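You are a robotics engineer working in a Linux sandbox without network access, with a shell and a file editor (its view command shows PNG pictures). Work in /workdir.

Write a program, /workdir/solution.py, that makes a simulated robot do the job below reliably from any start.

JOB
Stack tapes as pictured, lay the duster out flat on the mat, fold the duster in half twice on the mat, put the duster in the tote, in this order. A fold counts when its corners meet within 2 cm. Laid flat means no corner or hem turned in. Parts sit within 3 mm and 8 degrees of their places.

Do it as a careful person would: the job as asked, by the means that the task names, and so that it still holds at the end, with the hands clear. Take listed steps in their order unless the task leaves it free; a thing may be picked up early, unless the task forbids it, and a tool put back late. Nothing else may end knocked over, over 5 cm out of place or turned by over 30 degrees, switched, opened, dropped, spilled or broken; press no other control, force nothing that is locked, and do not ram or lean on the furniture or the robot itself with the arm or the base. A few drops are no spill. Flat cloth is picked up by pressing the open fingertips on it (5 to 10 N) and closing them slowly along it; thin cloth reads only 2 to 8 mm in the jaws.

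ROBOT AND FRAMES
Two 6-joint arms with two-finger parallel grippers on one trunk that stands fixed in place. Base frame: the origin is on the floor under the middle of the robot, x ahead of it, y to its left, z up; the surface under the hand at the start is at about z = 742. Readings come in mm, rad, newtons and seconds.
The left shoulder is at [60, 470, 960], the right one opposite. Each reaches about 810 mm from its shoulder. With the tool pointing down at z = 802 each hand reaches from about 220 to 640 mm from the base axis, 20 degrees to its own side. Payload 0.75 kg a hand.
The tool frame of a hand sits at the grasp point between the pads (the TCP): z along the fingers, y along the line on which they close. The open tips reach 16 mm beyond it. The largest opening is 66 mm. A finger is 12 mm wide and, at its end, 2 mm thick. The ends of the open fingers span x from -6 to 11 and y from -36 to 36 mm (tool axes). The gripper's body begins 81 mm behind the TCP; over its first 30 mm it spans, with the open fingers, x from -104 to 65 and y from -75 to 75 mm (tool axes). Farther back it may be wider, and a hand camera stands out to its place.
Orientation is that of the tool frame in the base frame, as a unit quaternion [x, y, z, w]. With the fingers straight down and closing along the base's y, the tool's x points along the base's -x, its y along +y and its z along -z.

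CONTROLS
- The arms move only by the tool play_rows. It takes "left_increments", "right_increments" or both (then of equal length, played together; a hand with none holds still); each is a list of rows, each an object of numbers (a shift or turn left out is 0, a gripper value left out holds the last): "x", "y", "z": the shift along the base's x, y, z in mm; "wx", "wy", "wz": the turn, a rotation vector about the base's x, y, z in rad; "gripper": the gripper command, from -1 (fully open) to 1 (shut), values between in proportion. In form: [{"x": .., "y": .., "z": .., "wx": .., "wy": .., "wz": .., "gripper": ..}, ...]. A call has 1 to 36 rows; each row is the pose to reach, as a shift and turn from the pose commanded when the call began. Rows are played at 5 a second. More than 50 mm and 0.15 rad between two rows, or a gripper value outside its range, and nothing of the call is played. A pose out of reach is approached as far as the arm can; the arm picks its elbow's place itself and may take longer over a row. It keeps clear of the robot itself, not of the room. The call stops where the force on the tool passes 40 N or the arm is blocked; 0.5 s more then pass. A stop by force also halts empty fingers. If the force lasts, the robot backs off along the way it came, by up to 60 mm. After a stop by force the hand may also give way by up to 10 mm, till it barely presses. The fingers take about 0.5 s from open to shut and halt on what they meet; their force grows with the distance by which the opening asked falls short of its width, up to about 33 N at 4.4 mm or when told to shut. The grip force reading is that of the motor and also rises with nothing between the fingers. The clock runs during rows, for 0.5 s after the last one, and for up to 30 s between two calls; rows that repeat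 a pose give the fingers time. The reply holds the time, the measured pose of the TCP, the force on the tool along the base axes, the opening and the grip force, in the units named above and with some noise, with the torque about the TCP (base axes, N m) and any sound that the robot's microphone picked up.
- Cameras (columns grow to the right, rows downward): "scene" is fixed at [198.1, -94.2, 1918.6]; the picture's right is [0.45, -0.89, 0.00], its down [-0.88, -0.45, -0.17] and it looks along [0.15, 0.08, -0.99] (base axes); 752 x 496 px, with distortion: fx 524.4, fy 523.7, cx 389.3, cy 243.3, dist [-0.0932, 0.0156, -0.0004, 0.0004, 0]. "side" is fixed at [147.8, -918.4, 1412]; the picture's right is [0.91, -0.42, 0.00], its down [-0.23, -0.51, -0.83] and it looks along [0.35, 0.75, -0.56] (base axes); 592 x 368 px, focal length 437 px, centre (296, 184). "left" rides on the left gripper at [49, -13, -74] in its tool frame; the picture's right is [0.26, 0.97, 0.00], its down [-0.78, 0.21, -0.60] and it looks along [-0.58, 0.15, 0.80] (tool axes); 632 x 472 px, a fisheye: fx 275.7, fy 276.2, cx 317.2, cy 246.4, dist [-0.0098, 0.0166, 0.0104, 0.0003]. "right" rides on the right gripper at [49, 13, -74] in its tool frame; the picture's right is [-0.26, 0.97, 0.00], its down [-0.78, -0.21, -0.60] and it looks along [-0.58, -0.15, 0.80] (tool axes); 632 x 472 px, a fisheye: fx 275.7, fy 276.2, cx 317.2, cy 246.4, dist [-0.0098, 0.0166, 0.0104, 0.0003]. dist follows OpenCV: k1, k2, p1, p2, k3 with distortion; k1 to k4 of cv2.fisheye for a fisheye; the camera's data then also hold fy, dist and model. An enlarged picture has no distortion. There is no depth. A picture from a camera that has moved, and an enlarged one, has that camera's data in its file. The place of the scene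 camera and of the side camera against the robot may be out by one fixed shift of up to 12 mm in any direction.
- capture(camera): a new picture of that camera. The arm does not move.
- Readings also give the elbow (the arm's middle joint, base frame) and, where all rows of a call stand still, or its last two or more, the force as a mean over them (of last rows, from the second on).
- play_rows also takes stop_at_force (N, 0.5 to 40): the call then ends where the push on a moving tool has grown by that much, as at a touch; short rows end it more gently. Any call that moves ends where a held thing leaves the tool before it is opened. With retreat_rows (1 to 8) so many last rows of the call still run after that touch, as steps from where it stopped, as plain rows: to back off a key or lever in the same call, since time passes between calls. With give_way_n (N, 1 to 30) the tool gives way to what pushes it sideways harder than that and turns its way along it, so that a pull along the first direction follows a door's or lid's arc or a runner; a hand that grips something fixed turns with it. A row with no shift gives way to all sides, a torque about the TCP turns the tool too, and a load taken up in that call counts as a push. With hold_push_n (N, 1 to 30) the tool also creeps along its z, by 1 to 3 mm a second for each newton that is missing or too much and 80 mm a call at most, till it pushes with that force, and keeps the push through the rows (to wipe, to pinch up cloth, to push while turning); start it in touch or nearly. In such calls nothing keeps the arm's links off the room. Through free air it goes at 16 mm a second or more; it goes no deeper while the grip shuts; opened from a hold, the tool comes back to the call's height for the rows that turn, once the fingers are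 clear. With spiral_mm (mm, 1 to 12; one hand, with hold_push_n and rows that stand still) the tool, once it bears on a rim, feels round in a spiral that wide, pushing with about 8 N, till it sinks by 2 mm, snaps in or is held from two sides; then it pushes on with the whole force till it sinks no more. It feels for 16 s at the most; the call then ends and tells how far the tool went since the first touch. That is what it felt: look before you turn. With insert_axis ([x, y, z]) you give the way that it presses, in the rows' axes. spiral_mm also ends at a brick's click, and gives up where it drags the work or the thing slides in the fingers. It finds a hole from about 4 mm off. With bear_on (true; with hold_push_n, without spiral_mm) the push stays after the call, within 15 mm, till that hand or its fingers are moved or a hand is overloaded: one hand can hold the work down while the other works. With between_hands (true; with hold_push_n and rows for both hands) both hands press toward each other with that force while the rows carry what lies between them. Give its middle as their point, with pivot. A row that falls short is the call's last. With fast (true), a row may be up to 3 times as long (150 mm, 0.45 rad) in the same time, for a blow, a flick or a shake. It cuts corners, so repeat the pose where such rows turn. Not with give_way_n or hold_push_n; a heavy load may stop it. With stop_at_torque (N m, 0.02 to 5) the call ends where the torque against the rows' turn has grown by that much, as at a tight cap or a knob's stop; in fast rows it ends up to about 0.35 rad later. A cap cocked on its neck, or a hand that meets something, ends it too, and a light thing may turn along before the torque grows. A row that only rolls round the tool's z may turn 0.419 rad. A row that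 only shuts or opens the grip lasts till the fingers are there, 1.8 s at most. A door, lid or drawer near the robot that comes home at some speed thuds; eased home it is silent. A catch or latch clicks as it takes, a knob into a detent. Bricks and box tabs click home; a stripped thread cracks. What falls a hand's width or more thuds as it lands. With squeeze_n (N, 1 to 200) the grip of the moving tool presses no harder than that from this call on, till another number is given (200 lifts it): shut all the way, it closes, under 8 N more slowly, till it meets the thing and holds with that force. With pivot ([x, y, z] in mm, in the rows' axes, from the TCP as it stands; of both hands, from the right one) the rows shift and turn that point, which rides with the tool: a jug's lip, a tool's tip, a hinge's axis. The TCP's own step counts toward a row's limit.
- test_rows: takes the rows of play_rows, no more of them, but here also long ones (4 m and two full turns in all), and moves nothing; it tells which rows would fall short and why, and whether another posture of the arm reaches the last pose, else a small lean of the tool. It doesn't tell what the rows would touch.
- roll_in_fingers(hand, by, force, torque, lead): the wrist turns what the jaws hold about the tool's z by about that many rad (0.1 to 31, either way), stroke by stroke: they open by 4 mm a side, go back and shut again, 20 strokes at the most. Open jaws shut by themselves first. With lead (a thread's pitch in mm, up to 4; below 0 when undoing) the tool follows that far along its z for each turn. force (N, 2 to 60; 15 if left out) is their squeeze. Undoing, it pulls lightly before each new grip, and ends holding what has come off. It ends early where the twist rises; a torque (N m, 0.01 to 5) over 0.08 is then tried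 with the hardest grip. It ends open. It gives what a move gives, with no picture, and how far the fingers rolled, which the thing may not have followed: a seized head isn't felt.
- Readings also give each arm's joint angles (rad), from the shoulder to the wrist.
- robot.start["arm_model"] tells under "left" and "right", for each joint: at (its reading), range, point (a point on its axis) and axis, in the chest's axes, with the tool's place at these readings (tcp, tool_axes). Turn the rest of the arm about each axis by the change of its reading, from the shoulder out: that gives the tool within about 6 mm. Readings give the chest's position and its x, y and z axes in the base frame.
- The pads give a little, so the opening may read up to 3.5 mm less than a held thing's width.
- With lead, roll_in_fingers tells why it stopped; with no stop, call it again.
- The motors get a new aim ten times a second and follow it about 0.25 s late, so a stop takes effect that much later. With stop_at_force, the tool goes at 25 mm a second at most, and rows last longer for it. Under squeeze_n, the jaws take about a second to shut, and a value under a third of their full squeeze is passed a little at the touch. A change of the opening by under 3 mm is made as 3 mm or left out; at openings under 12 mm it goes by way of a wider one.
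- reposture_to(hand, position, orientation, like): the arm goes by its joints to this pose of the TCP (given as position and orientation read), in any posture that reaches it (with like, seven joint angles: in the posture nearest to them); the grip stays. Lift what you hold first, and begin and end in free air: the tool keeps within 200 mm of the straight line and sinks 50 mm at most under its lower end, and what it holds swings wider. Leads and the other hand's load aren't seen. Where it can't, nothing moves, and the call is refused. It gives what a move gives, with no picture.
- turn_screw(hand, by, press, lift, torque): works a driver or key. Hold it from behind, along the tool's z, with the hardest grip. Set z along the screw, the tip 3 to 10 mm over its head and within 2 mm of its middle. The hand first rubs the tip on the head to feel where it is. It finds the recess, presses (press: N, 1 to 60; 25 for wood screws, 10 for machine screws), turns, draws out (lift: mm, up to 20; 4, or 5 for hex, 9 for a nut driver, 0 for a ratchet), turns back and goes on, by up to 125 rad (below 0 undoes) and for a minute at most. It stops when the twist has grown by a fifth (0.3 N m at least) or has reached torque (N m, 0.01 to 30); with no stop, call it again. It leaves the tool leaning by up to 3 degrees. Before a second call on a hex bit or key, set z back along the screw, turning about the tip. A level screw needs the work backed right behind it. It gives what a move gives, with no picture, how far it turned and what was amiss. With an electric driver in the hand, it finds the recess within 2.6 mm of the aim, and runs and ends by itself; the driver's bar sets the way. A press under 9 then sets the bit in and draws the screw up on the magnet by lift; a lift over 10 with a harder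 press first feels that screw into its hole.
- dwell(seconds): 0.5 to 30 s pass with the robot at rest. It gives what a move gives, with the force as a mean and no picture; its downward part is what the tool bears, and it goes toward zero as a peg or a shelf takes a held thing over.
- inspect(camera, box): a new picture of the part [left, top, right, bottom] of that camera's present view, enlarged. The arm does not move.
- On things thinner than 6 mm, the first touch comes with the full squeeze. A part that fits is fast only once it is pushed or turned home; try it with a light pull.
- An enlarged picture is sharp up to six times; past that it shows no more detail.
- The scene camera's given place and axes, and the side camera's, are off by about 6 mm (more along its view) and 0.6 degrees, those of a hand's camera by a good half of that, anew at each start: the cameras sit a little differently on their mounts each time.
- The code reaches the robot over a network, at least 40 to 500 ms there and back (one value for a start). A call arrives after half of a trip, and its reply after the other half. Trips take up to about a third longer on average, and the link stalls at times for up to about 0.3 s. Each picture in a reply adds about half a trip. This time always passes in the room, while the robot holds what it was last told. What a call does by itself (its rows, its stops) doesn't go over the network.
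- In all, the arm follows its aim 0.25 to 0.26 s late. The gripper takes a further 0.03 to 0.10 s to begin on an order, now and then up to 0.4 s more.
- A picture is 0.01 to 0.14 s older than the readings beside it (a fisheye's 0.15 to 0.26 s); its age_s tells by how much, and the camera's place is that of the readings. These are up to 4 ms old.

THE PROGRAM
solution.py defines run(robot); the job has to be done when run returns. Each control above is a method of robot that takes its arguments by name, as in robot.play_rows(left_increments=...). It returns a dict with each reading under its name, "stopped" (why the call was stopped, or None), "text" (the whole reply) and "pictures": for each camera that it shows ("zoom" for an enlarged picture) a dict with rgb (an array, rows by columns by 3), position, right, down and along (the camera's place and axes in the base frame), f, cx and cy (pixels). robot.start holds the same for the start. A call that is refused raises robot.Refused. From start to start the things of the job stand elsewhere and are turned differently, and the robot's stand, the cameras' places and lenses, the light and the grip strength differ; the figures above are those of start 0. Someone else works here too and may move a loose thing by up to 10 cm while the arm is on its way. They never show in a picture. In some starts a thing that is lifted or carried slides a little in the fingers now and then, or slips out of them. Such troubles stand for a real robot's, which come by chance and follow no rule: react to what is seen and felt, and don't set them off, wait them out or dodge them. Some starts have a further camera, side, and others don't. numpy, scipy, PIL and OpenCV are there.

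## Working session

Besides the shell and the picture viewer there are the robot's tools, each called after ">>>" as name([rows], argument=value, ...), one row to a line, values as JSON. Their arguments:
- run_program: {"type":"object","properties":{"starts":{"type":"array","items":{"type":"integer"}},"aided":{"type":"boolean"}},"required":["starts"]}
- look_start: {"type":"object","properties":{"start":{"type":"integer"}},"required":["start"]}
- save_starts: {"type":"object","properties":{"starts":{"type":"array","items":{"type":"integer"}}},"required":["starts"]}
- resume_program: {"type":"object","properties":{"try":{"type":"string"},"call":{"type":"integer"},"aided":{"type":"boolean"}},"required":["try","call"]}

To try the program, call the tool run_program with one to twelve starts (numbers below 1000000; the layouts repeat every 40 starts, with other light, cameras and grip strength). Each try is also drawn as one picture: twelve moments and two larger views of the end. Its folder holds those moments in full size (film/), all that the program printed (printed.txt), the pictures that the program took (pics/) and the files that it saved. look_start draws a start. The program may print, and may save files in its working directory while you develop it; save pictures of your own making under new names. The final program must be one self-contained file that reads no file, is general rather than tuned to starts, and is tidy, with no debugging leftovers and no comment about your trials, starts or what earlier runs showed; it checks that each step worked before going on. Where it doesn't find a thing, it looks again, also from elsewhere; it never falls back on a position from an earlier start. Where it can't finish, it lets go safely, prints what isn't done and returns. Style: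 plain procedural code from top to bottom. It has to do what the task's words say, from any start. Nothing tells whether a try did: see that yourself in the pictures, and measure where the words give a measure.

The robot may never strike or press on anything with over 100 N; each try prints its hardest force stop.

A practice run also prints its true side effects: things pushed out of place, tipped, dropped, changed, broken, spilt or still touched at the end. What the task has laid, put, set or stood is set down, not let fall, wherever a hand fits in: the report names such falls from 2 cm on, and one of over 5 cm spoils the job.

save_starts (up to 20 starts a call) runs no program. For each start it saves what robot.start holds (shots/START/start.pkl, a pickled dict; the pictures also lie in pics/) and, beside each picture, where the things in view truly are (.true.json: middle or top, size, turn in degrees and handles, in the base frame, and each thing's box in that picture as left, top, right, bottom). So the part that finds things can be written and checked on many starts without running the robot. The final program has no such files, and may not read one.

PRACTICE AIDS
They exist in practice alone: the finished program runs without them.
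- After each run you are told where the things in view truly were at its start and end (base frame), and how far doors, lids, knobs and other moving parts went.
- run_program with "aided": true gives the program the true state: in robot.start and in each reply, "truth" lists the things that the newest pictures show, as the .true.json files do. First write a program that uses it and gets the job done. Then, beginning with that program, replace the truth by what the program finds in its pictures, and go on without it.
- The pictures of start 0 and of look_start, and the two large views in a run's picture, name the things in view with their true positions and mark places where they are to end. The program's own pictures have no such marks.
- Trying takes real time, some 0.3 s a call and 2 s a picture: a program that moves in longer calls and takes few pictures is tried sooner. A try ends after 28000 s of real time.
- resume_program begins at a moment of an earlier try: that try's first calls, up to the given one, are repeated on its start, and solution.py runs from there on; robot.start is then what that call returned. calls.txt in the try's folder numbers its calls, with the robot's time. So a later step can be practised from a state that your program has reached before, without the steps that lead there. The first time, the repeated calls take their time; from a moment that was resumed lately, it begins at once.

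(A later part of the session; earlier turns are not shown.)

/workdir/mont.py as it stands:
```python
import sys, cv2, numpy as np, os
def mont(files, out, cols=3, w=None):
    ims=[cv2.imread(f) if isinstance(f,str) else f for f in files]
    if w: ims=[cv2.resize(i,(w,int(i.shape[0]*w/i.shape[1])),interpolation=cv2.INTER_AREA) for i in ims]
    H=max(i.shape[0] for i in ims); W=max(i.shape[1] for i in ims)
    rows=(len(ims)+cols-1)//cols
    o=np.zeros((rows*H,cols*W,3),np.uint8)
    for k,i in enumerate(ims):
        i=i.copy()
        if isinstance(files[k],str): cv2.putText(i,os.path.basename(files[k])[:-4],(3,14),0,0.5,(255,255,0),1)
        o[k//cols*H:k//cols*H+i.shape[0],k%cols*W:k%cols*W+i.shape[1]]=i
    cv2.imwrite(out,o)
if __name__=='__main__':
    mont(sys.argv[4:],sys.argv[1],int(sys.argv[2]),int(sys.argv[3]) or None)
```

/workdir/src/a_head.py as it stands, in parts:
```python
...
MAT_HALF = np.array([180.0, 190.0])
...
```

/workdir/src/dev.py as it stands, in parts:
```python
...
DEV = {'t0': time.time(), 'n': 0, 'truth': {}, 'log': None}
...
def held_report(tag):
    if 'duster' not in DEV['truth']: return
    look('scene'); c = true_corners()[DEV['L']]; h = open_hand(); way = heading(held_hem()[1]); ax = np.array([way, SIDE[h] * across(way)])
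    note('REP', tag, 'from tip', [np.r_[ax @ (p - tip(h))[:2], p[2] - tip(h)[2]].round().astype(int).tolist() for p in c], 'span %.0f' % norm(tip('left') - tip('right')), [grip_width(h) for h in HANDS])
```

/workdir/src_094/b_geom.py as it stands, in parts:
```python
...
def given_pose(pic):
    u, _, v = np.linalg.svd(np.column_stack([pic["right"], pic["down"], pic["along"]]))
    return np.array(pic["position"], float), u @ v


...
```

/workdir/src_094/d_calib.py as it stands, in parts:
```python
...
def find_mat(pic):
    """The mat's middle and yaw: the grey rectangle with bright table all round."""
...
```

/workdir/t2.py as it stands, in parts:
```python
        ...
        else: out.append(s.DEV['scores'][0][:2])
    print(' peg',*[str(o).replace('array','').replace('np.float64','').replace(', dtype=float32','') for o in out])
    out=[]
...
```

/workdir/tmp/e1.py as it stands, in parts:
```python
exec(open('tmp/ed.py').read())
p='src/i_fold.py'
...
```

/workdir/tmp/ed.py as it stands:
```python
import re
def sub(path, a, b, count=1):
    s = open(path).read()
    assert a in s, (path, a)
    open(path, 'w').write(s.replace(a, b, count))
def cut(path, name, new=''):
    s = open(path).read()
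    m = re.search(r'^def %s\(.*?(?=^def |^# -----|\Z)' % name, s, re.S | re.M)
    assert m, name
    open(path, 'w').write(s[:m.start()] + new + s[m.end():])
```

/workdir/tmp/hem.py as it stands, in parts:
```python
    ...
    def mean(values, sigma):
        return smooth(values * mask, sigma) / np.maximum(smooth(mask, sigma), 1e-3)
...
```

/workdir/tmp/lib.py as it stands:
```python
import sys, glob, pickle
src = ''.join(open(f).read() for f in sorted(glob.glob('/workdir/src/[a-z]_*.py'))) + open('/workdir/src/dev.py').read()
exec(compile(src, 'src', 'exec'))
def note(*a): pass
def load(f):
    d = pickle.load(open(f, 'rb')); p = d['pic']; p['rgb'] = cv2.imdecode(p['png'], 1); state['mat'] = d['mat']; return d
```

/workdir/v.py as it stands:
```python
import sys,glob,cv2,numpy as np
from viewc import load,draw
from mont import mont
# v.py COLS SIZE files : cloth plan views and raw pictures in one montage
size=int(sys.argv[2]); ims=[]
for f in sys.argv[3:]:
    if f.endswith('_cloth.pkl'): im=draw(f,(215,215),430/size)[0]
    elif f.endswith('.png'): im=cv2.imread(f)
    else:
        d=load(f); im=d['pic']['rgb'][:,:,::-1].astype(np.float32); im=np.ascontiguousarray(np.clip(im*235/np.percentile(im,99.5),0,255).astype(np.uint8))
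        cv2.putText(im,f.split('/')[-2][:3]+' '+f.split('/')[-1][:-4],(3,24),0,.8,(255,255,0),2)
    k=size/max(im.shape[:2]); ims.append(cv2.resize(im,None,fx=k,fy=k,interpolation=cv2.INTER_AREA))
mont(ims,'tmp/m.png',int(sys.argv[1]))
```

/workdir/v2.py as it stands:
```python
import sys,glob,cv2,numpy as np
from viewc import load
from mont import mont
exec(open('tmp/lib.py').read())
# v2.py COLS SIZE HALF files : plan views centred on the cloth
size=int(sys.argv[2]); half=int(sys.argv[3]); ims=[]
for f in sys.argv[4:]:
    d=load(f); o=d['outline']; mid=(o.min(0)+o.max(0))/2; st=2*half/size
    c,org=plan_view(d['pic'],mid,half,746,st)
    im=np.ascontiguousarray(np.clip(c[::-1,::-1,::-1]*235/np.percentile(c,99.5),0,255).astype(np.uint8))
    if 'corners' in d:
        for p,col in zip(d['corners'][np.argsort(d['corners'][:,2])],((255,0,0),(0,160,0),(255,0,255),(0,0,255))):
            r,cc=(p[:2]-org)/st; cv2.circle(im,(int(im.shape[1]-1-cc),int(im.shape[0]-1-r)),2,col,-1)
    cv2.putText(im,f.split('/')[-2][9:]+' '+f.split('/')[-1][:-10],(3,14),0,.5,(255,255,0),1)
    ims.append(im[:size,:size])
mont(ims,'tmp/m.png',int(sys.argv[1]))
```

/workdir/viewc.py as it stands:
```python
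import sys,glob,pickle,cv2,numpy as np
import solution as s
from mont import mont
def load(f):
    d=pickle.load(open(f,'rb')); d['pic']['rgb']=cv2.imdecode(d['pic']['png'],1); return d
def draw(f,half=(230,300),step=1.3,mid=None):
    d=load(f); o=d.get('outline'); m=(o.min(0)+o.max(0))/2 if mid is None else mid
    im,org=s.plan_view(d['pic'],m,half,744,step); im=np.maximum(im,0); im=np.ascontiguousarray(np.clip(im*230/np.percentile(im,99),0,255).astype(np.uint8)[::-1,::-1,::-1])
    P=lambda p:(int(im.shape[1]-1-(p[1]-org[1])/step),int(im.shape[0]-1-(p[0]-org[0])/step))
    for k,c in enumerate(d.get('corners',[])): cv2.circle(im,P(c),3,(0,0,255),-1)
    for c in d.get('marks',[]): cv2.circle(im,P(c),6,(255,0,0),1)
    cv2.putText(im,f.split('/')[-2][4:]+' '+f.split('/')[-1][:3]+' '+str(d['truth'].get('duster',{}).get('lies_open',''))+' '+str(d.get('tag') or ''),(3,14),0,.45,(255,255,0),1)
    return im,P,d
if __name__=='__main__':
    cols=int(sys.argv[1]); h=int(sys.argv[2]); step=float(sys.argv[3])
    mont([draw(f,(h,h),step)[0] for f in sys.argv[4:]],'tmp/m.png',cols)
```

```bash
cd /workdir && for s in 81 83 84 85 86 87 88 93; do echo "== $s"; sed -n '/FLAT/,$p' runs/102_start$s/notes.txt | grep -E "hold|REP (F1|held from|drawn|F2|END)|folded|behind" | sed -e 's/^\[\([0-9]*\)[^]]*\]/\1/; s/array(//g; s/np.float64//g; s/ at \[.*//; s/REP //; s/from tip//' | tr -d "'" | cut -c1-130; done
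```

```text
== 81
299 hold {reach: {left: 20.7, right: 18.1}, inset: {left: 18.8, right: 17.9}} 274
419 hold {reach: {left: 19.8, right: 17.0}, inset: {left: 17.7, right: 16.9}} 281
439 F1 2-1 [ 7. -5.] z [0. 4.] 3-4 [8. 1.] z [5. 7.] pairs 10 9
439 folded? open 0.501 sides [320.  154.6 317.2 163.4] stray 9.8
456 hold {reach: {left: 22.2, right: 19.1}, inset: {left: 10.2, right: 23.8}} 123
465 held  [[293, 3, -35], [301, -2, -31], [0, 16, -1], [-18, 13, -30]] span 126 [1.9, 1.9]
468 behind 0.57
478 folded? open 0.490 sides [302.5 158.9 318.8 160.8] stray 9.9
495 hold {reach: {left: 22.6, right: 18.0}, inset: {left: 10.8, right: 14.0}} 121
504 held  [[282, 30, -34], [288, 25, -29], [-2, 11, 11], [-19, -13, -33]] span 125 [2.2, 1.9]
507 behind 0.37
515 folded? open 0.480 sides [297.8 159.6 314.7 158.5] stray 12.6
== 83
335 hold {reach: {left: 21.5, right: 20.6}, inset: {left: 21.4, right: 17.6}} 273
357 F1 2-1 [10. -7.] z [10. 15.] 3-4 [11.  3.] z [1. 8.] pairs 13 13
357 folded? open 0.504 sides [153.2 314.4 162.  328.5] stray 8.2
480 hold {reach: {left: 20.2, right: 19.6}, inset: {left: 19.5, right: 18.3}} 271
500 F1 2-1 [10. -3.] z [ 4. 13.] 3-4 [12.  0.] z [10.  6.] pairs 14 13
500 folded? open 0.506 sides [160.8 314.5 157.4 325.8] stray 8.4
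517 hold {reach: {left: 19.7, right: 21.5}, inset: {left: 15.9, right: 7.7}} 128
526 held  [[292, 11, -33], [301, 6, -25], [-1, 13, 3], [-13, 6, -31]] span 129 [1.7, 1.9]
529 behind 0.15
537 folded? open 0.494 sides [159.  304.5 158.4 323.8] stray 9.8
554 hold {reach: {left: 18.9, right: 22.7}, inset: {left: 15.6, right: 12.4}} 127
563 held  [[273, 26, -28], [282, 23, -20], [-3, 14, 10], [-3, 9, 7]] span 128 [2.9, 1.9]
566 behind 0.00
568 drawn  [[216, 10, -163], [220, 4, -152], [2, 13, 11], [-1, 9, 8]] span 128 [2.9, 1.9]
585 F2 (  7  -5  1) ( 15   6  0) ( 11   2  3) z1 1 all 17
585 folded? open 0.263 sides [156.4 167.1 165.3 162.1] stray 8.9
620 END (  1  -3  7) ( 14  -0  6) (  4  -1 10) z1 7 all 14
620 folded? open 0.232 sides [163.7 149.9 151.6 146.3] stray 15.2
== 84
367 hold {reach: {left: 21.2, right: 20.3}, inset: {left: 17.8, right: 18.3}} 281
387 F1 2-1 [13. -6.] z [0. 7.] 3-4 [14. -4.] z [ 1. 20.] pairs 16 24
387 folded? open 0.502 sides [323.4 156.9 316.  160.8] stray 9.2
403 hold {reach: {left: 23.2, right: 20.8}, inset: {left: 12.9, right: 13.8}} 116
412 held  [[294, -1, -30], [301, -2, -25], [0, 10, 6], [-17, 8, -27]] span 118 [2.7, 0.8]
415 behind 0.02
417 drawn  [[219, -10, -165], [224, -11, -161], [1, 10, 5], [-54, -86, -75]] span 114 [2.7, 0.8]
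434 F2 (  6  -0  2) ( 10   3  2) (-92 -131  9) z1 0 all 168
434 folded? open 0.251 sides [156.3 158.8 165.8 158.3] stray 15.4
== 85
294 hold {reach: {left: 20.8, right: 21.1}, inset: {left: 20.1, right: 21.2}} 271
314 F1 2-1 [ 6. -5.] z [11. 15.] 3-4 [ 22. -19.] z [0. 2.] pairs 9 29
314 folded? open 0.504 sides [322.  157.4 317.8 158.5] stray 4.2
331 hold {reach: {left: 20.8, right: 17.8}, inset: {left: 13.2, right: 17.1}} 132
340 held  [[294, 8, -27], [300, 3, -24], [9, -9, -19], [2, 15, -3]] span 136 [2.3, 0.9]
343 behind 0.00
345 drawn  [[222, -7, -154], [226, -12, -150], [53, -74, -88], [0, 15, -3]] span 134 [2.3, 0.9]
362 F2 (  7  -7  9) (-131 -119  2) (  8 -15 12) z1 7 all 178
362 folded? open 0.247 sides [152.7 166.2 150.9 158.2] stray 6.6
== 86
407 hold {reach: {left: 21.5, right: 20.2}, inset: {left: 21.9, right: 18.3}} 276
427 F1 2-1 [ -5. -13.] z [2. 2.] 3-4 [11.  1.] z [0. 6.] pairs 14 12
427 folded? open 0.506 sides [155.3 320.8 163.4 319.1] stray 5.6
443 hold {reach: {left: 18.8, right: 20.4}, inset: {left: 15.6, right: 15.2}} 121
452 held  [[303, 5, -37], [296, -8, -37], [1, 11, -4], [1, 13, -1]] span 121 [2.3, 2.3]
455 behind 0.00
457 drawn  [[227, -12, -167], [220, -24, -167], [0, 11, -4], [0, 13, -1]] span 121 [2.3, 2.3]
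474 F2 ( -1 -15  1) ( -3   2  9) ( -1  -0 15) z1 1 all 21
474 folded? open 0.252 sides [165.4 172.9 159.2 143.1] stray 6.2
== 87
387 hold {reach: {left: 19.7, right: 20.6}, inset: {left: 18.4, right: 19.9}} 276
403 hold {reach: {left: 20.7, right: 20.6}, inset: {left: 18.9, right: 19.9}} 276
423 F1 2-1 [ 7. -1.] z [ 7. 12.] 3-4 [11. -0.] z [0. 8.] pairs 8 13
423 folded? open 0.496 sides [323.3 155.5 316.7 158.1] stray 8.4
440 hold {reach: {left: 24.1, right: 20.6}, inset: {left: 14.7, right: 13.0}} 118
449 held  [[291, 18, -22], [293, 19, -19], [-3, 12, 9], [-22, -2, -30]] span 120 [2.7, 1.6]
452 behind 0.01
454 drawn  [[223, 1, -159], [226, 2, -156], [0, 12, 9], [-35, -122, -112]] span 116 [2.7, 1.6]
471 F2 (  5   2  2) (  6  10  7) (-99 -140 10) z1 0 all 183
471 folded? open 0.257 sides [150.5 174.  165.1 159.6] stray 13.3
== 88
375 hold {reach: {left: 19.9, right: 18.2}, inset: {left: 24.1, right: 19.1}} 269
395 F1 2-1 [ 7. -6.] z [ 0. 13.] 3-4 [13.  7.] z [0. 5.] pairs 16 16
395 folded? open 0.494 sides [324.3 161.3 313.9 150.8] stray 8.3
412 hold {reach: {left: 24.7, right: 19.0}, inset: {left: 12.2, right: 17.4}} 115
421 held  [[294, 19, -34], [300, 13, -22], [3, 18, -4], [-1, 6, 2]] span 116 [2.6, 2.2]
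424 behind 0.00
426 drawn  [[219, 6, -166], [223, 0, -155], [65, -63, -74], [0, 5, 2]] span 116 [2.4, 2.2]
443 F2 (  5  -6  6) (-69 -137  2) (  7 -13 13) z1 0 all 153
443 folded? open 0.250 sides [148.7 156.2 171.1 161.1] stray 6.4
== 93
318 hold {reach: {left: 21.0, right: 15.4}, inset: {left: 21.0, right: 17.0}} 273
344 F1 2-1 [10. -5.] z [ 0. 12.] 3-4 [ 8. -1.] z [ 0. 14.] pairs 16 16
344 folded? open 0.500 sides [320.6 160.3 315.9 155.9] stray 6.9
361 hold {reach: {left: 21.4, right: 19.7}, inset: {left: 9.6, right: 17.8}} 118
370 held  [[288, 20, -34], [295, 16, -22], [-1, 9, 6], [-20, 3, -34]] span 124 [2.0, 1.9]
373 behind 0.09
375 drawn  [[218, 2, -164], [223, -1, -153], [-1, 9, 5], [-29, -118, -105]] span 117 [2.0, 1.9]
392 F2 (  4  -4  9) (-28 -10 27) (-126 -149 13) z1 1 all 195
392 folded? open 0.221 sides [135.6 156.  143.5 162.7] stray 4.2
```

```bash
cd /workdir && sed -n 1,75p src/d_calib.py; ls runs/102_start89/pics
```

```text
# ---------------------------------------------------------------- the mat and the calibration

def on_mat(x, y):
    """The place x ahead of and y to the left of the mat's middle, along the mat's own edges."""
    middle, yaw = state["mat"]
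    return middle + x * heading(yaw) + y * across(heading(yaw))


def mat_outline(mat):
    """Points on the mat's rim, with the rim's direction and its outward normal."""
    middle, yaw = mat
    axes = np.array([heading(yaw), across(heading(yaw))])
    corners = middle + (MAT_HALF * [[-1, -1], [1, -1], [1, 1], [-1, 1]]) @ axes
    shares = np.linspace(0.03, 0.97, 24)
    points = np.array([at(a + s * (b - a), MAT_Z) for a, b in zip(corners, np.roll(corners, -1, 0)) for s in shares])
    tangents = np.repeat(unit(np.c_[np.roll(corners, -1, 0) - corners, np.zeros(4)]), len(shares), 0)
    return points, tangents, np.cross(tangents, UP)


def mat_edge(pic, pose, width, mat=None):
    """The mat's rim as the picture shows it: grey within, bright without."""
    dim, strong = smooth(pic["rgb"].min(2), 0.8), smooth(pic["rgb"].max(2), 0.8)
    white = np.percentile(dim, 88)

    def strength(lines):
        low, high = sample(dim, lines), sample(strong, lines)
        inside, outside = low[:, :-12], low[:, 12:]
        fits = (inside > 0.15 * white) & (inside < 0.68 * outside) & (outside > 0.45 * white)
        return rise(low) * (fits & (high[:, :-12] < 1.7 * inside))

    points, tangents, normals = mat_outline(mat or state["mat"])
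    pixels, normals = edge_normals(pic, points, tangents, normals, pose)
    pixels, height = strongest_steps(pixels, normals, width, strength)
    seen = height > 0.04 * white
    return points[seen], pixels[seen], normals[seen]


def find_mat(pic):
    """The mat's middle and yaw: the grey rectangle with bright table all round."""
    step = 4.0
    colours, origin = plan_view(pic, (500, 0), 700, MAT_Z, step)
    grey = np.log(np.maximum(colours.min(2), 0) + 15)
    inner, outer = (tuple(int(v) for v in (2 * MAT_HALF[::-1] + margin) / step) for margin in (0, 32))
    core = tuple(v - 8 for v in inner)
    centre = (grey.shape[1] - 1) / 2
    best = (-np.inf,)
    for yaw in np.radians(np.arange(-45, 46, 2)):
        warp = cv2.getRotationMatrix2D((centre, centre), -np.degrees(yaw), 1)
        turned = cv2.warpAffine(grey, warp, grey.shape[::-1], borderMode=cv2.BORDER_REPLICATE)
        sums = [cv2.boxFilter(turned, -1, size, normalize=False) for size in (core, inner, outer)]
        areas = [np.prod(size) for size in (core, inner, outer)]
        score = (sums[2] - sums[1]) / (areas[2] - areas[1]) - (sums[1] - sums[0]) / (areas[1] - areas[0])
        row, column = np.unravel_index(score.argmax(), score.shape)
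        if score.max() > best[0]:
            column, row = cv2.invertAffineTransform(warp) @ (column, row, 1)
            best = (score.max(), origin + step * np.array([row, column]), yaw)
    if best[0] < 0.25:
        return None
    values = np.r_[best[1], best[2]]
    for width in (8, 4):
        _, pixels, normals = edge = mat_edge(pic, pic["pose"], width, (values[:2], values[2]))
        local = (edge[0][:, :2] - values[:2]) @ np.array([heading(values[2]), across(heading(values[2]))]).T

        def misfit(v):
            places = v[:2] + local @ np.array([heading(v[2]), across(heading(v[2]))])
            return edge_misfit(pic, (np.c_[places, np.full(len(places), MAT_Z)], pixels, normals), pic["pose"])

        if len(pixels) < 40:
            return None
        values = least_squares(misfit, values, loss="soft_l1", x_scale=[1, 1, 0.005]).x
    return values[:2], values[2]


def calibrate_scene():
    """Find the mat, then set the scene camera's pose so that the mat's rim fits its enlarged picture."""
000_left.json
000_left.png
000_right.json
000_right.png
000_scene.json
000_scene.png
000_side.json
000_side.png
004_scene.json
004_scene.png
005_scene.json
005_scene.png
006_scene.json
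006_scene.png
```

View /workdir/runs/102_start89/pics/004_scene.png

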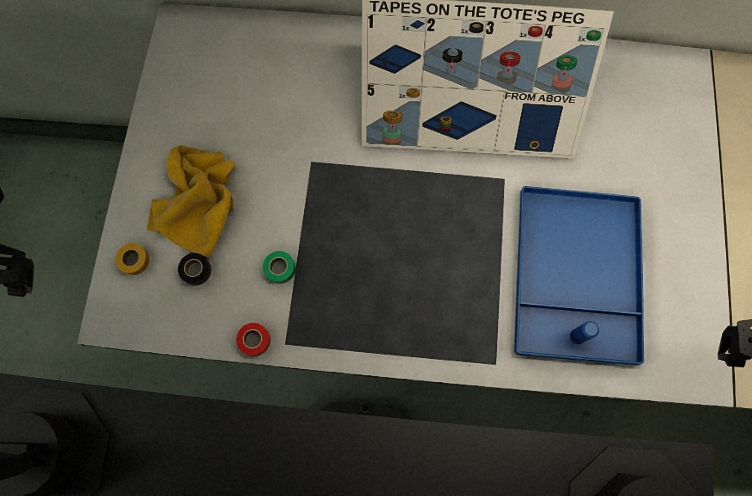

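```bash
cd /workdir && sed -n 75,128p src/d_calib.py; cat runs/102_start89/pics/004_scene.json | tr -d ' \n'; ls shots | tr '\n' ' '
```

```text
    """Find the mat, then set the scene camera's pose so that the mat's rim fits its enlarged picture."""
    for _ in range(3):
        state["scene"] = look("scene")
        state["mat"] = find_mat(state["scene"])
        if state["mat"]:
            break
    else:
        raise Unfinished("the mat was not found")
    place, axes = state["scene_pose"] = state["scene"]["pose"]
    middle = at(state["mat"][0], MAT_Z)
    pic = look_closely(middle, 280)

    def posed(v):
        return middle + turn(v[3:]) @ (place - middle) + v[:3], turn(v[3:]) @ axes

    values = np.zeros(6)
    for width in (10, 4):
        edge = mat_edge(pic, posed(values), width)
        values = least_squares(lambda v: np.r_[edge_misfit(pic, edge, posed(v)), v[:3] / 20, v[3:] / 0.012],
                               values, loss="soft_l1", f_scale=0.5, x_scale=[1] * 3 + [0.002] * 3).x
    state["scene"]["pose"] = state["scene_pose"] = posed(values)


def finger_outline():
    """Points on the edges of the open fingers that the hand camera sees against the room (tool frame)."""
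    points, tangents, normals = [], [], []
    for side in (-1, 1):
        edges = [((0, 33 * side, 16), (1, 0, 0), (0, -side, 0), np.linspace(2, 8, 6)),
                 ((0, 33 * side, 16), (-0.356, 0.097 * side, -1), (0, -side, 0), np.linspace(3, 28, 8)),
                 ((9.8, 34.9 * side, 16), (0.197, 0.448 * side, -1), (1, 0, 0), np.linspace(3, 25, 8))]
        for start, tangent, normal, distances in edges:
            points += [np.add(start, np.multiply(tangent, d)) for d in distances]
            tangents += [tangent] * len(distances)
            normals += [normal] * len(distances)
    return np.array(points), np.array(tangents, float), np.array(normals, float)


def camera_in_tool(pic):
    place, rotation = pic["read"]
    return rotation.T @ (pic["given"][0] - place), rotation.T @ pic["given"][1]


def finger_edge(pics):
    """The fingers' edges in a hand's pictures, which tell how the camera sits on its mount."""
    pic = pics[-1]
    grey = smooth(np.sort([p["rgb"].mean(2) for p in pics], axis=0)[-2:].mean(0), 0.7)
    place, axes = camera_in_tool(pic)
    points, tangents, normals = finger_outline()
    shifts = np.mgrid[-12:12.1:1, -12:12.1:1, -12:12.1:2].reshape(3, -1).T @ axes.T
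    seen = [sample(np.log(grey + 10), project(pic, ((points + side * normals)[None] - shifts[:, None]).reshape(-1, 3),
                                              (place, axes))) for side in (1.2, -1.2)]
    pose = place + shifts[np.nan_to_num(seen[0] - seen[1]).reshape(len(shifts), -1).mean(1).argmax()], axes
    pixels, normals = edge_normals(pic, points, tangents, normals, pose)
    pixels, _ = strongest_steps(pixels, normals, 6, lambda lines: rise(sample(grey, lines)))
{"position":[148.7,-75.9,1881.0],"right":[0.0971,-0.9953,0.0],"down":[-0.9527,-0.0929,-0.2894],"along":[0.288,0.0281,-0.9572],"f":628.5,"cx":389.3,"cy":243.3,"fy":627.8,"dist":[-0.0932,0.0156,-0.0004,0.0004,0],"model":"radial","age_s":0.054}0 1 10 11 12 13 14 15 16 17 18 19 2 3 4 5 6 7 8 9 
```

```bash
cd /workdir && cat > tmp/an4.py <<'EOF'
exec(open('/workdir/tmp/lib.py').read())
import json
def jpic(f):
    p=json.load(open(f[:-4]+'.json')); p['rgb']=cv2.imread(f)[...,::-1].copy(); p['pose']=given_pose(p); return p
if __name__=='__main__':
    p=jpic('/workdir/runs/102_start89/pics/004_scene.png')
    oe=mat_edge
    def mat_edge(pic,pose,w,mat=None):
        e=oe(pic,pose,w,mat); print(w,mat,len(e[0])); return e
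    print(find_mat(p))
    g=p['rgb'].min(2); print(np.percentile(g,88), g[260,400], g[380,400], g[170,400], g[260,510], g[450,400])
EOF
python3 tmp/an4.py
```

```text
8 (array([1270.9, -392.2]), np.float64(0.15707963267948966)) 11
None
147.0 46 34 39 147 36
```

```bash
cd /workdir && python3 - <<'EOF'
exec(open('tmp/ed.py').read())
f='src/d_calib.py'
s=open(f).read()
a=s.index('    inner, outer = (tuple(int(v) for v in (2 * MAT_HALF[::-1]'); b=s.index('        row, column = np.unravel_index(score.argmax()')
s=s[:a]+'''    half = np.round(MAT_HALF / step).astype(int)
    centre = (grey.shape[1] - 1) / 2
    best = (-np.inf,)
    for yaw in np.radians(np.arange(-45, 46, 2)):
        warp = cv2.getRotationMatrix2D((centre, centre), -np.degrees(yaw), 1)
        turned = cv2.warpAffine(grey, warp, grey.shape[::-1], borderMode=cv2.BORDER_REPLICATE)
        bands = cv2.blur(turned, (2 * half[1], 3)), cv2.blur(turned, (3, 2 * half[0]))
        contrasts = [np.roll(bands[axis], side * (half[axis] + 2), axis) - np.roll(bands[axis], side * (half[axis] - 2), axis)
                     for axis in (0, 1) for side in (-1, 1)]
        score = (np.mean(contrasts, axis=0) + np.min(contrasts, axis=0)) / 2
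'''+s[b:]
open(f,'w').write(s)
EOF
cat > tmp/an5.py <<'EOF'
exec(open('/workdir/tmp/an4.py').read().split("if __name__")[0])
fs={}
for d in sorted(glob.glob('/workdir/runs/*_start*')):
    s=int(d.split('start')[-1]); g=sorted(glob.glob(d+'/pics/00[1-6]_scene.png'))
    if g and int(d.split('/')[-1][:3])>=55: fs.setdefault(s,g[0])
for s in range(20): fs[1000+s]=glob.glob('/workdir/shots/%d/pics/*scene.png'%s)[0]
import inspect
exec(src[src.index('def find_mat'):src.index('def calibrate_scene')].replace('    if best[0] < 0.25','    DEV["b"]=best[0]\n    if best[0] < 0.25'))
for s,f in sorted(fs.items()):
    m=find_mat(jpic(f)); print(s, None if m is None else '%.0f,%.0f %.1f'%(*m[0],np.degrees(m[1])), '%.2f'%DEV['b'], end=' | ')
EOF
python3 tmp/an5.py
```

```text
0 419,-122 -0.4 0.90 | 1 455,-63 0.6 0.80 | 2 471,-68 0.0 0.94 | 3 474,33 0.1 0.94 | 4 465,-13 -0.2 0.86 | 5 478,-75 -0.3 0.85 | 6 478,47 0.8 0.89 | 7 476,-18 0.1 0.95 | 8 422,-118 0.2 0.95 | 9 471,-67 0.3 0.84 | 10 458,-8 0.1 0.94 | 12 480,-73 -0.4 0.92 | 17 527,78 -0.5 0.83 | 40 417,-113 0.1 0.90 | 41 473,-85 -0.4 0.80 | 42 458,-87 0.2 0.94 | 43 475,24 -0.1 0.91 | 44 476,-14 -0.2 0.91 | 45 489,-59 -0.3 0.87 | 46 467,30 0.8 0.89 | 47 479,-28 -0.1 0.96 | 48 416,-102 0.2 0.90 | 49 466,-66 -0.2 0.93 | 50 478,-20 0.4 0.96 | 51 459,-58 1.0 0.73 | 52 465,-60 0.2 0.92 | 53 476,-58 0.3 0.92 | 54 483,-64 -0.0 0.92 | 55 466,-74 -0.6 0.81 | 56 469,-72 0.0 0.85 | 57 526,83 -0.0 0.92 | 58 458,-63 0.3 0.87 | 59 412,-113 0.1 0.86 | 80 399,-102 -0.0 0.89 | 81 492,-66 0.8 0.90 | 83 477,22 -0.3 0.92 | 84 456,-17 -0.1 0.85 | 85 493,-53 -0.0 0.80 | 86 464,32 0.3 0.87 | 87 470,-5 0.2 0.89 | 88 420,-113 -0.3 0.86 | 89 464,-63 0.1 0.81 | 92 482,-58 0.3 0.88 | 93 472,-69 0.6 0.94 | 97 521,85 0.1 0.86 | 1000 419,-122 -0.5 0.77 | 1001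 454,-63 0.5 0.73 | 1002 471,-69 0.1 0.70 | 1003 474,33 -0.0 0.84 | 1004 465,-13 -0.1 0.59 | 1005 478,-75 -0.4 0.67 | 1006 478,47 0.7 0.84 | 1007 477,-18 0.2 0.76 | 1008 422,-117 0.0 0.82 | 1009 471,-67 0.5 0.68 | 1010 458,-8 0.1 0.85 | 1011 480,-63 0.2 0.67 | 1012 480,-73 -0.3 0.68 | 1013 471,-49 -0.1 0.83 | 1014 479,-70 0.1 0.73 | 1015 460,-60 0.0 0.46 | 1016 488,-72 -0.1 0.75 | 1017 527,78 -0.5 0.52 | 1018 465,-77 0.4 0.93 | 1019 425,-116 0.5 0.80 | 
```

```bash
cd /workdir && for d in runs/094_start{42,46,50,54,56,57} runs/102_start{81,83,84,85,86,87,88,93}; do echo "== ${d#runs/}"; sed -n '/REP F1/,$p' $d/notes.txt | grep -B7 -E "held from" | grep -E "swept|held from" | sed -e 's/^\[\([0-9]*\)[^]]*\]//; s/REP held from tip \[\[[^]]*\], \[[^]]*\],/   ->/; s/swept//' | tr -d "'" | cut -c1-150; done; python3 v.py 6 300 $(ls runs/102_start{81,83,84,85,86,87,88,93}/*_p_held.pkl runs/094_start{46,54}/*_p_held.pkl)
```

```text
== 094_start42
  {left: -3/-0/0 -2/-0/0 1/-1/0 -1/-1/0 -1/-1/0 2/-1/0, right: 0/0/0 1/0/-0 2/1/0 -0/0/0 4/-0/0 3/1/0}
    -> [0, 16, 9], [-6, 21, -4]] span 135 [1.9, 3.3]
== 094_start46
  {left: -0/1/0 -0/-1/0 -2/1/0 1/-1/0 -1/0/1 -1/0/1, right: -3/0/-0 -5/0/-0 4/0/0 2/0/-0 -1/0/0 -4/1/-0}
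    -> [-2, 5, 8], [0, 13, -4]] span 137 [1.8, 1.8]
== 094_start50
  {left: -3/0/-0 -4/0/-0 -4/0/0 -3/0/0 4/-0/0 3/-0/0, right: -0/-0/0 -0/-1/-0 -2/-1/-0 -3/-2/-0 -2/1/-0 -3/2/0}
    -> [-2, 7, 12], [0, 17, 1]] span 120 [2.4, 1.8]
== 094_start54
  {left: -3/0/0 -7/0/0 2/-1/0 3/-3/0 -0/-3/0 4/-1/0, right: 0/0/-0 -0/0/-0 -2/-0/-0 0/-0/-0 -3/-0/-0 -1/2/0}
    -> [-1, 6, 9], [0, 15, -2]] span 131 [2.3, 2.2]
== 094_start56
  {left: -4/-0/0 -4/0/-0 -1/-0/0 1/-1/0 4/-2/0 1/-2/0, right: -1/-1/-0 -1/1/-1 1/0/-1 -2/-0/-1 1/2/-1 -2/2/-0}
    -> [-3, 3, 7], [-2, 13, -2]] span 131 [2.6, 2.2]
== 094_start57
  {left: -0/-0/-0 -1/0/-0 -4/0/-0 -2/1/0 0/-3/0 -2/-3/0, right: -1/0/-0 -1/-0/-0 -4/0/-0 3/1/-0 3/2/0 1/2/0}
    -> [-2, 10, 7], [-19, 6, -36]] span 130 [1.9, 3.2]
  {left: -1/-0/-0 -4/0/-0 -7/-0/-0 2/3/0 -11/-4/0 2/-3/0, right: -2/-0/-0 -3/-0/-0 -3/0/-0 1/0/0 1/1/0 4/-0/0}
    -> [-1, 8, -10], [-7, -24, -33]] span 122 [1.9, 2.6]
  {left: -4/0/0 -6/0/-0 9/3/1 1/-2/0 -0/-2/0 -3/-3/0, right: -2/-0/-0 -2/-0/-1 -3/0/-0 3/1/0 1/0/-0 1/1/0}
    -> [1, 17, -12], [-6, -11, -38]] span 114 [1.6, 2.6]
== 102_start81
  {left: -1/-0/-0 -4/-0/-0 2/-0/0 1/-1/0 -2/-1/0 -1/-0/0, right: -0/0/-0 -1/1/-0 -2/-1/-1 -0/2/-0 -3/1/-0 -5/2/1}
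    -> [0, 16, -1], [-18, 13, -30]] span 126 [1.9, 1.9]
  {left: -3/0/0 -5/-0/0 -1/0/0 0/1/0 2/-1/1 1/-1/1, right: -0/0/-0 -1/1/-1 -4/0/-1 -4/-0/-0 -1/3/-0 -1/2/-0}
    -> [-2, 11, 11], [-19, -13, -33]] span 125 [2.2, 1.9]
== 102_start83
  {left: -1/0/0 -1/0/-0 -3/1/-0 1/-1/-0 -1/-0/-0 -3/-0/0, right: -3/0/0 -4/0/0 3/0/0 0/1/0 -2/1/0 -1/1/0}
    -> [-1, 13, 3], [-13, 6, -31]] span 129 [1.7, 1.9]
  {left: -1/-0/0 -0/1/-0 -4/1/-0 -5/1/-0 -3/1/0 -0/1/0, right: -3/-0/0 -4/0/0 4/-1/0 2/-0/0 1/-1/0 1/-1/0}
    -> [-3, 14, 10], [-3, 9, 7]] span 128 [2.9, 1.9]
== 102_start84
  {left: 0/-0/0 -0/-0/-0 -2/-0/-0 -5/-0/-0 0/0/0 2/-1/0, right: -0/1/1 -3/1/0 -4/0/0 -5/-1/0 0/-1/0 -3/1/0}
    -> [0, 10, 6], [-17, 8, -27]] span 118 [2.7, 0.8]
== 102_start85
  {left: -3/0/0 -5/-0/0 -3/-1/0 1/-1/1 1/-2/0 -1/-3/0, right: -0/-0/-0 -0/-0/-1 -4/-0/-1 -6/-0/-0 -1/2/-0 -3/2/-0}
    -> [9, -9, -19], [2, 15, -3]] span 136 [2.3, 0.9]
== 102_start86
  {left: -0/1/-0 -1/0/-0 -1/-0/-0 -2/1/-0 -2/1/-0 -5/0/-0, right: -2/-0/-0 -3/-1/-0 -4/-1/-0 3/-0/1 3/0/0 0/0/1}
    -> [1, 11, -4], [1, 13, -1]] span 121 [2.3, 2.3]
== 102_start87
  {left: -1/-0/0 -3/0/-0 0/0/0 2/0/0 0/0/0 -0/-1/0, right: -1/-0/-0 -1/-1/0 -2/-1/0 -0/3/0 -3/0/0 -4/0/0}
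    -> [-3, 12, 9], [-22, -2, -30]] span 120 [2.7, 1.6]
== 102_start88
  {left: -2/0/-0 -2/0/-0 5/1/-0 4/0/-0 1/1/-0 -2/1/-0, right: -0/-0/-0 -0/-1/-0 0/1/-0 -1/0/0 -1/1/-0 0/1/-0}
    -> [3, 18, -4], [-1, 6, 2]] span 116 [2.6, 2.2]
== 102_start93
  {left: -2/0/-0 -2/-0/0 -3/0/0 1/-0/0 3/-1/1 0/-1/0, right: -0/1/1 -1/0/-0 -2/-0/-0 -3/-0/0 -2/2/0 -3/2/0}
    -> [-1, 9, 6], [-20, 3, -34]] span 124 [2.0, 1.9]
```

View /workdir/tmp/m.png

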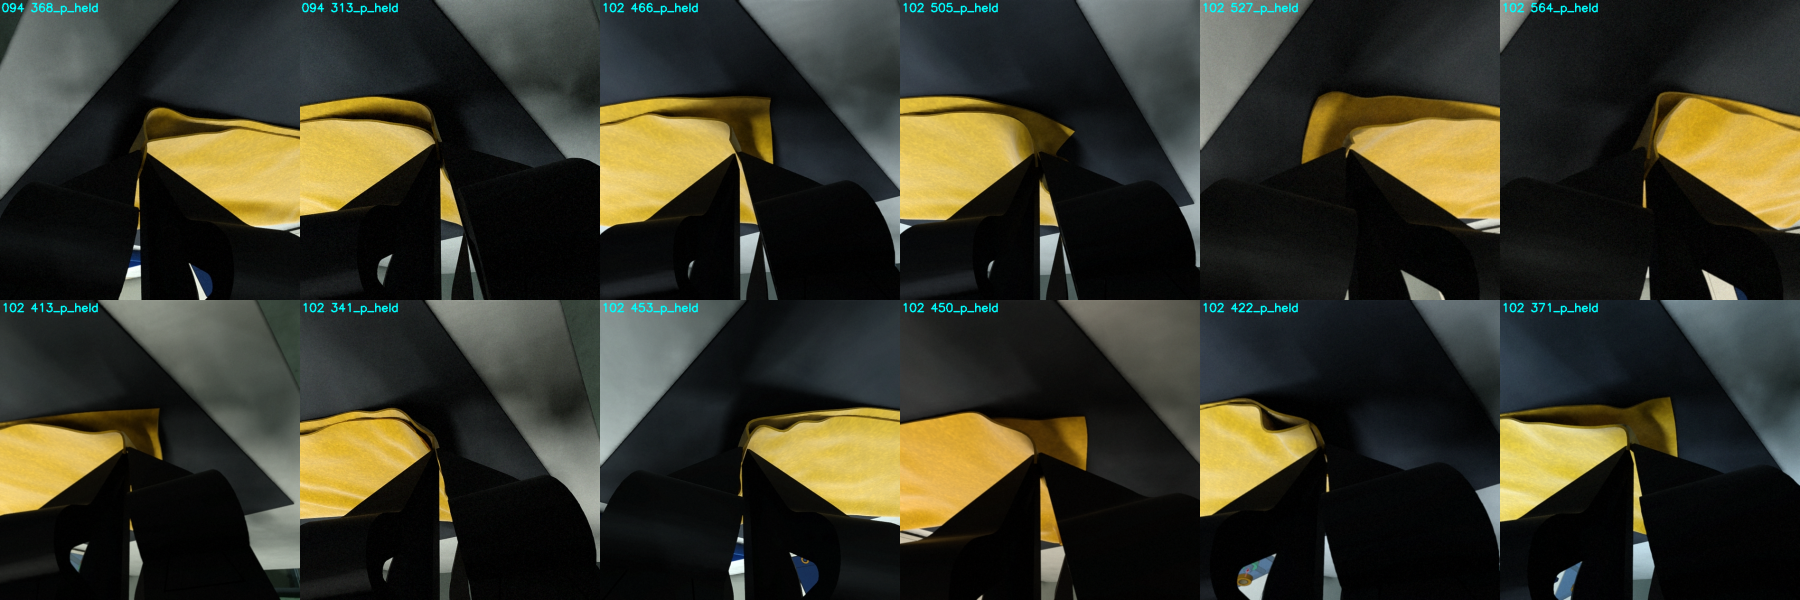

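```bash
cd /workdir && python3 v2.py 7 250 260 runs/102_start80/{287,314,344,371,397,404}_cloth.pkl runs/102_start81/313_cloth.pkl runs/102_start97/{273,300,326,356,383,411,438}_cloth.pkl runs/102_start92/{334,351,376,393,419,434,461}_cloth.pkl; grep -hE "hem merit|take \{|taut|flat\?" runs/102_start80/notes.txt | sed -n 8,26p | cut -c1-170 | sed 's/np.float64//g; s/ at \[.*//'; sed -n '/^\[280 /,/^\[313 /p' runs/102_start81/notes.txt | grep -vE "bed|near|cloth open" | cut -c1-190 | tail -n 14
```

```text
[240 364s 987r] take {'left': ([105.0, 294.0], 144, 0.0)} None
[257 401s 1145r] take {'right': ([-64.0, 172.0], 30, 0.32)} None
[279 441s 1326r] taut 373 away True swing 0.04 pull 1.8 1.0
[287 459s 1386r] flat? open 0.589 sides [370.6 309.7 320.9 311.2] gaps [ 17.5  68.6 187.1   2.6] stray 145.8
[287 459s 1386r] flat? open 0.589 sides [370.6 309.7 320.9 311.2] gaps [ 17.5  68.6 187.1   2.6] stray 145.8
[287 459s 1386r] hem merit 2.08 of 2.08 length 204 like 0.80
[287 459s 1386r] take {'left': ([85.0, 300.0], -43, 0.2), 'right': ([-67.0, 163.0], -50, 0.2)} None
[305 490s 1492r] taut 201 away False swing 0.81 pull 0.9 1.8
[314 512s 1558r] flat? open 0.896 sides [312.3 309.2 297.7 288.2] gaps [ 8.5  7.6  4.9 23.8] stray 16.5
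[314 512s 1558r] flat? open 0.896 sides [312.3 309.2 297.7 288.2] gaps [ 8.5  7.6  4.9 23.8] stray 16.5
[314 512s 1563r] hem merit 1.86 of 2.40 length 243 like 0.69
[314 512s 1563r] take {'left': ([171.0, 111.0], -147, 0.72), 'right': ([174.0, -133.0], 176, 0.12)} None
[335 555s 1692r] taut 243 away True swing -0.01 pull 1.7 1.5
[344 575s 1751r] flat? open 0.981 sides [315.4 314.4 310.7 316. ] gaps [ 8.1 14.   1.8  9.7] stray 10.5
[344 575s 1751r] flat? open 0.981 sides [315.4 314.4 310.7 316. ] gaps [ 8.1 14.   1.8  9.7] stray 10.5
[344 575s 1759r] hem merit 1.95 of 2.28 length 183 like 0.75
[344 575s 1759r] take {'left': ([-113.0, 138.0], -5, 0.3), 'right': ([-112.0, -44.0], 5, 0.3)} None
[362 616s 1854r] taut 177 away False swing -0.01 pull 2.2 3.6
[371 638s 1903r] flat? open 0.874 sides [252.7 329.6 330.2 291.4] gaps [ 4.  27.3 24.5  5.4] stray 20.8
[280 452s 1172r] flat? open 0.979 sides [310.5 319.1 310.5 310.3] gaps [4.3 0.6 4.5 1.4] stray 5.1 at [[-159.0, 173.0], [-152.0, -137.0], [167.0, -132.0], [151.0, 178.0]]
[285 452s 1181r] FLAT [[-152, -139, 743], [164, -130, 743], [149, 183, 743], [-162, 167, 743]] spread 441
[287 458s 1188r] corner left (array([-0.3, -0.6]), array([-159.7,  172.7]), 4.5)
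[288 458s 1191r] corner right (array([-1.1, -1.4]), array([-152.7, -138.5]), 1.6)
[298 470s 1235r] corner left (array([-1. , -0.2]), array([-160.7,  172.5]), 2.8)
[299 470s 1238r] corner right (array([0.7, 0.1]), array([-152. , -138.4]), 1.4)
[299 470s 1238r] hold {'reach': {'left': 20.7, 'right': 18.1}, 'inset': {'left': 18.8, 'right': 17.9}} 274
[300 473s 1245r] pinched left tip [339.   84.2 745.1] lag [ 2.5 -1.   0.2] [-0.6 -0.7 -0.3] F [2.88, -3.82, 9.3] w 10.5 gf 5.4
[300 473s 1245r] pinched right tip [ 347.3 -188.4  744.8] lag [2.2 0.3 0.1] [0.4 0.1 0. ] F [-2.8, -3.53, 9.48] w 12.4 gf 1.7
[302 480s 1271r] lifted left tip [332.6  92.  773.3] lag [0. 0. 0.] [-0. -0. -0.] F [1.0, -0.8, -5.2] w 2.5 gf 4.0
[302 480s 1271r] lifted right tip [ 341.2 -192.9  777.1] lag [0. 0. 0.] [-0. -0. -0.] F [0.3, 1.3, -4.9] w 1.6 gf 27.4
[303 480s 1284r] stopped: stopped in row 9 (right hand): the held thing left the tool; the commanded pose is now the measured one
[303 483s 1284r] GIVE UP {'left': 1.6, 'right': 0.0}
[309 500s 1341r] F. ok False
```

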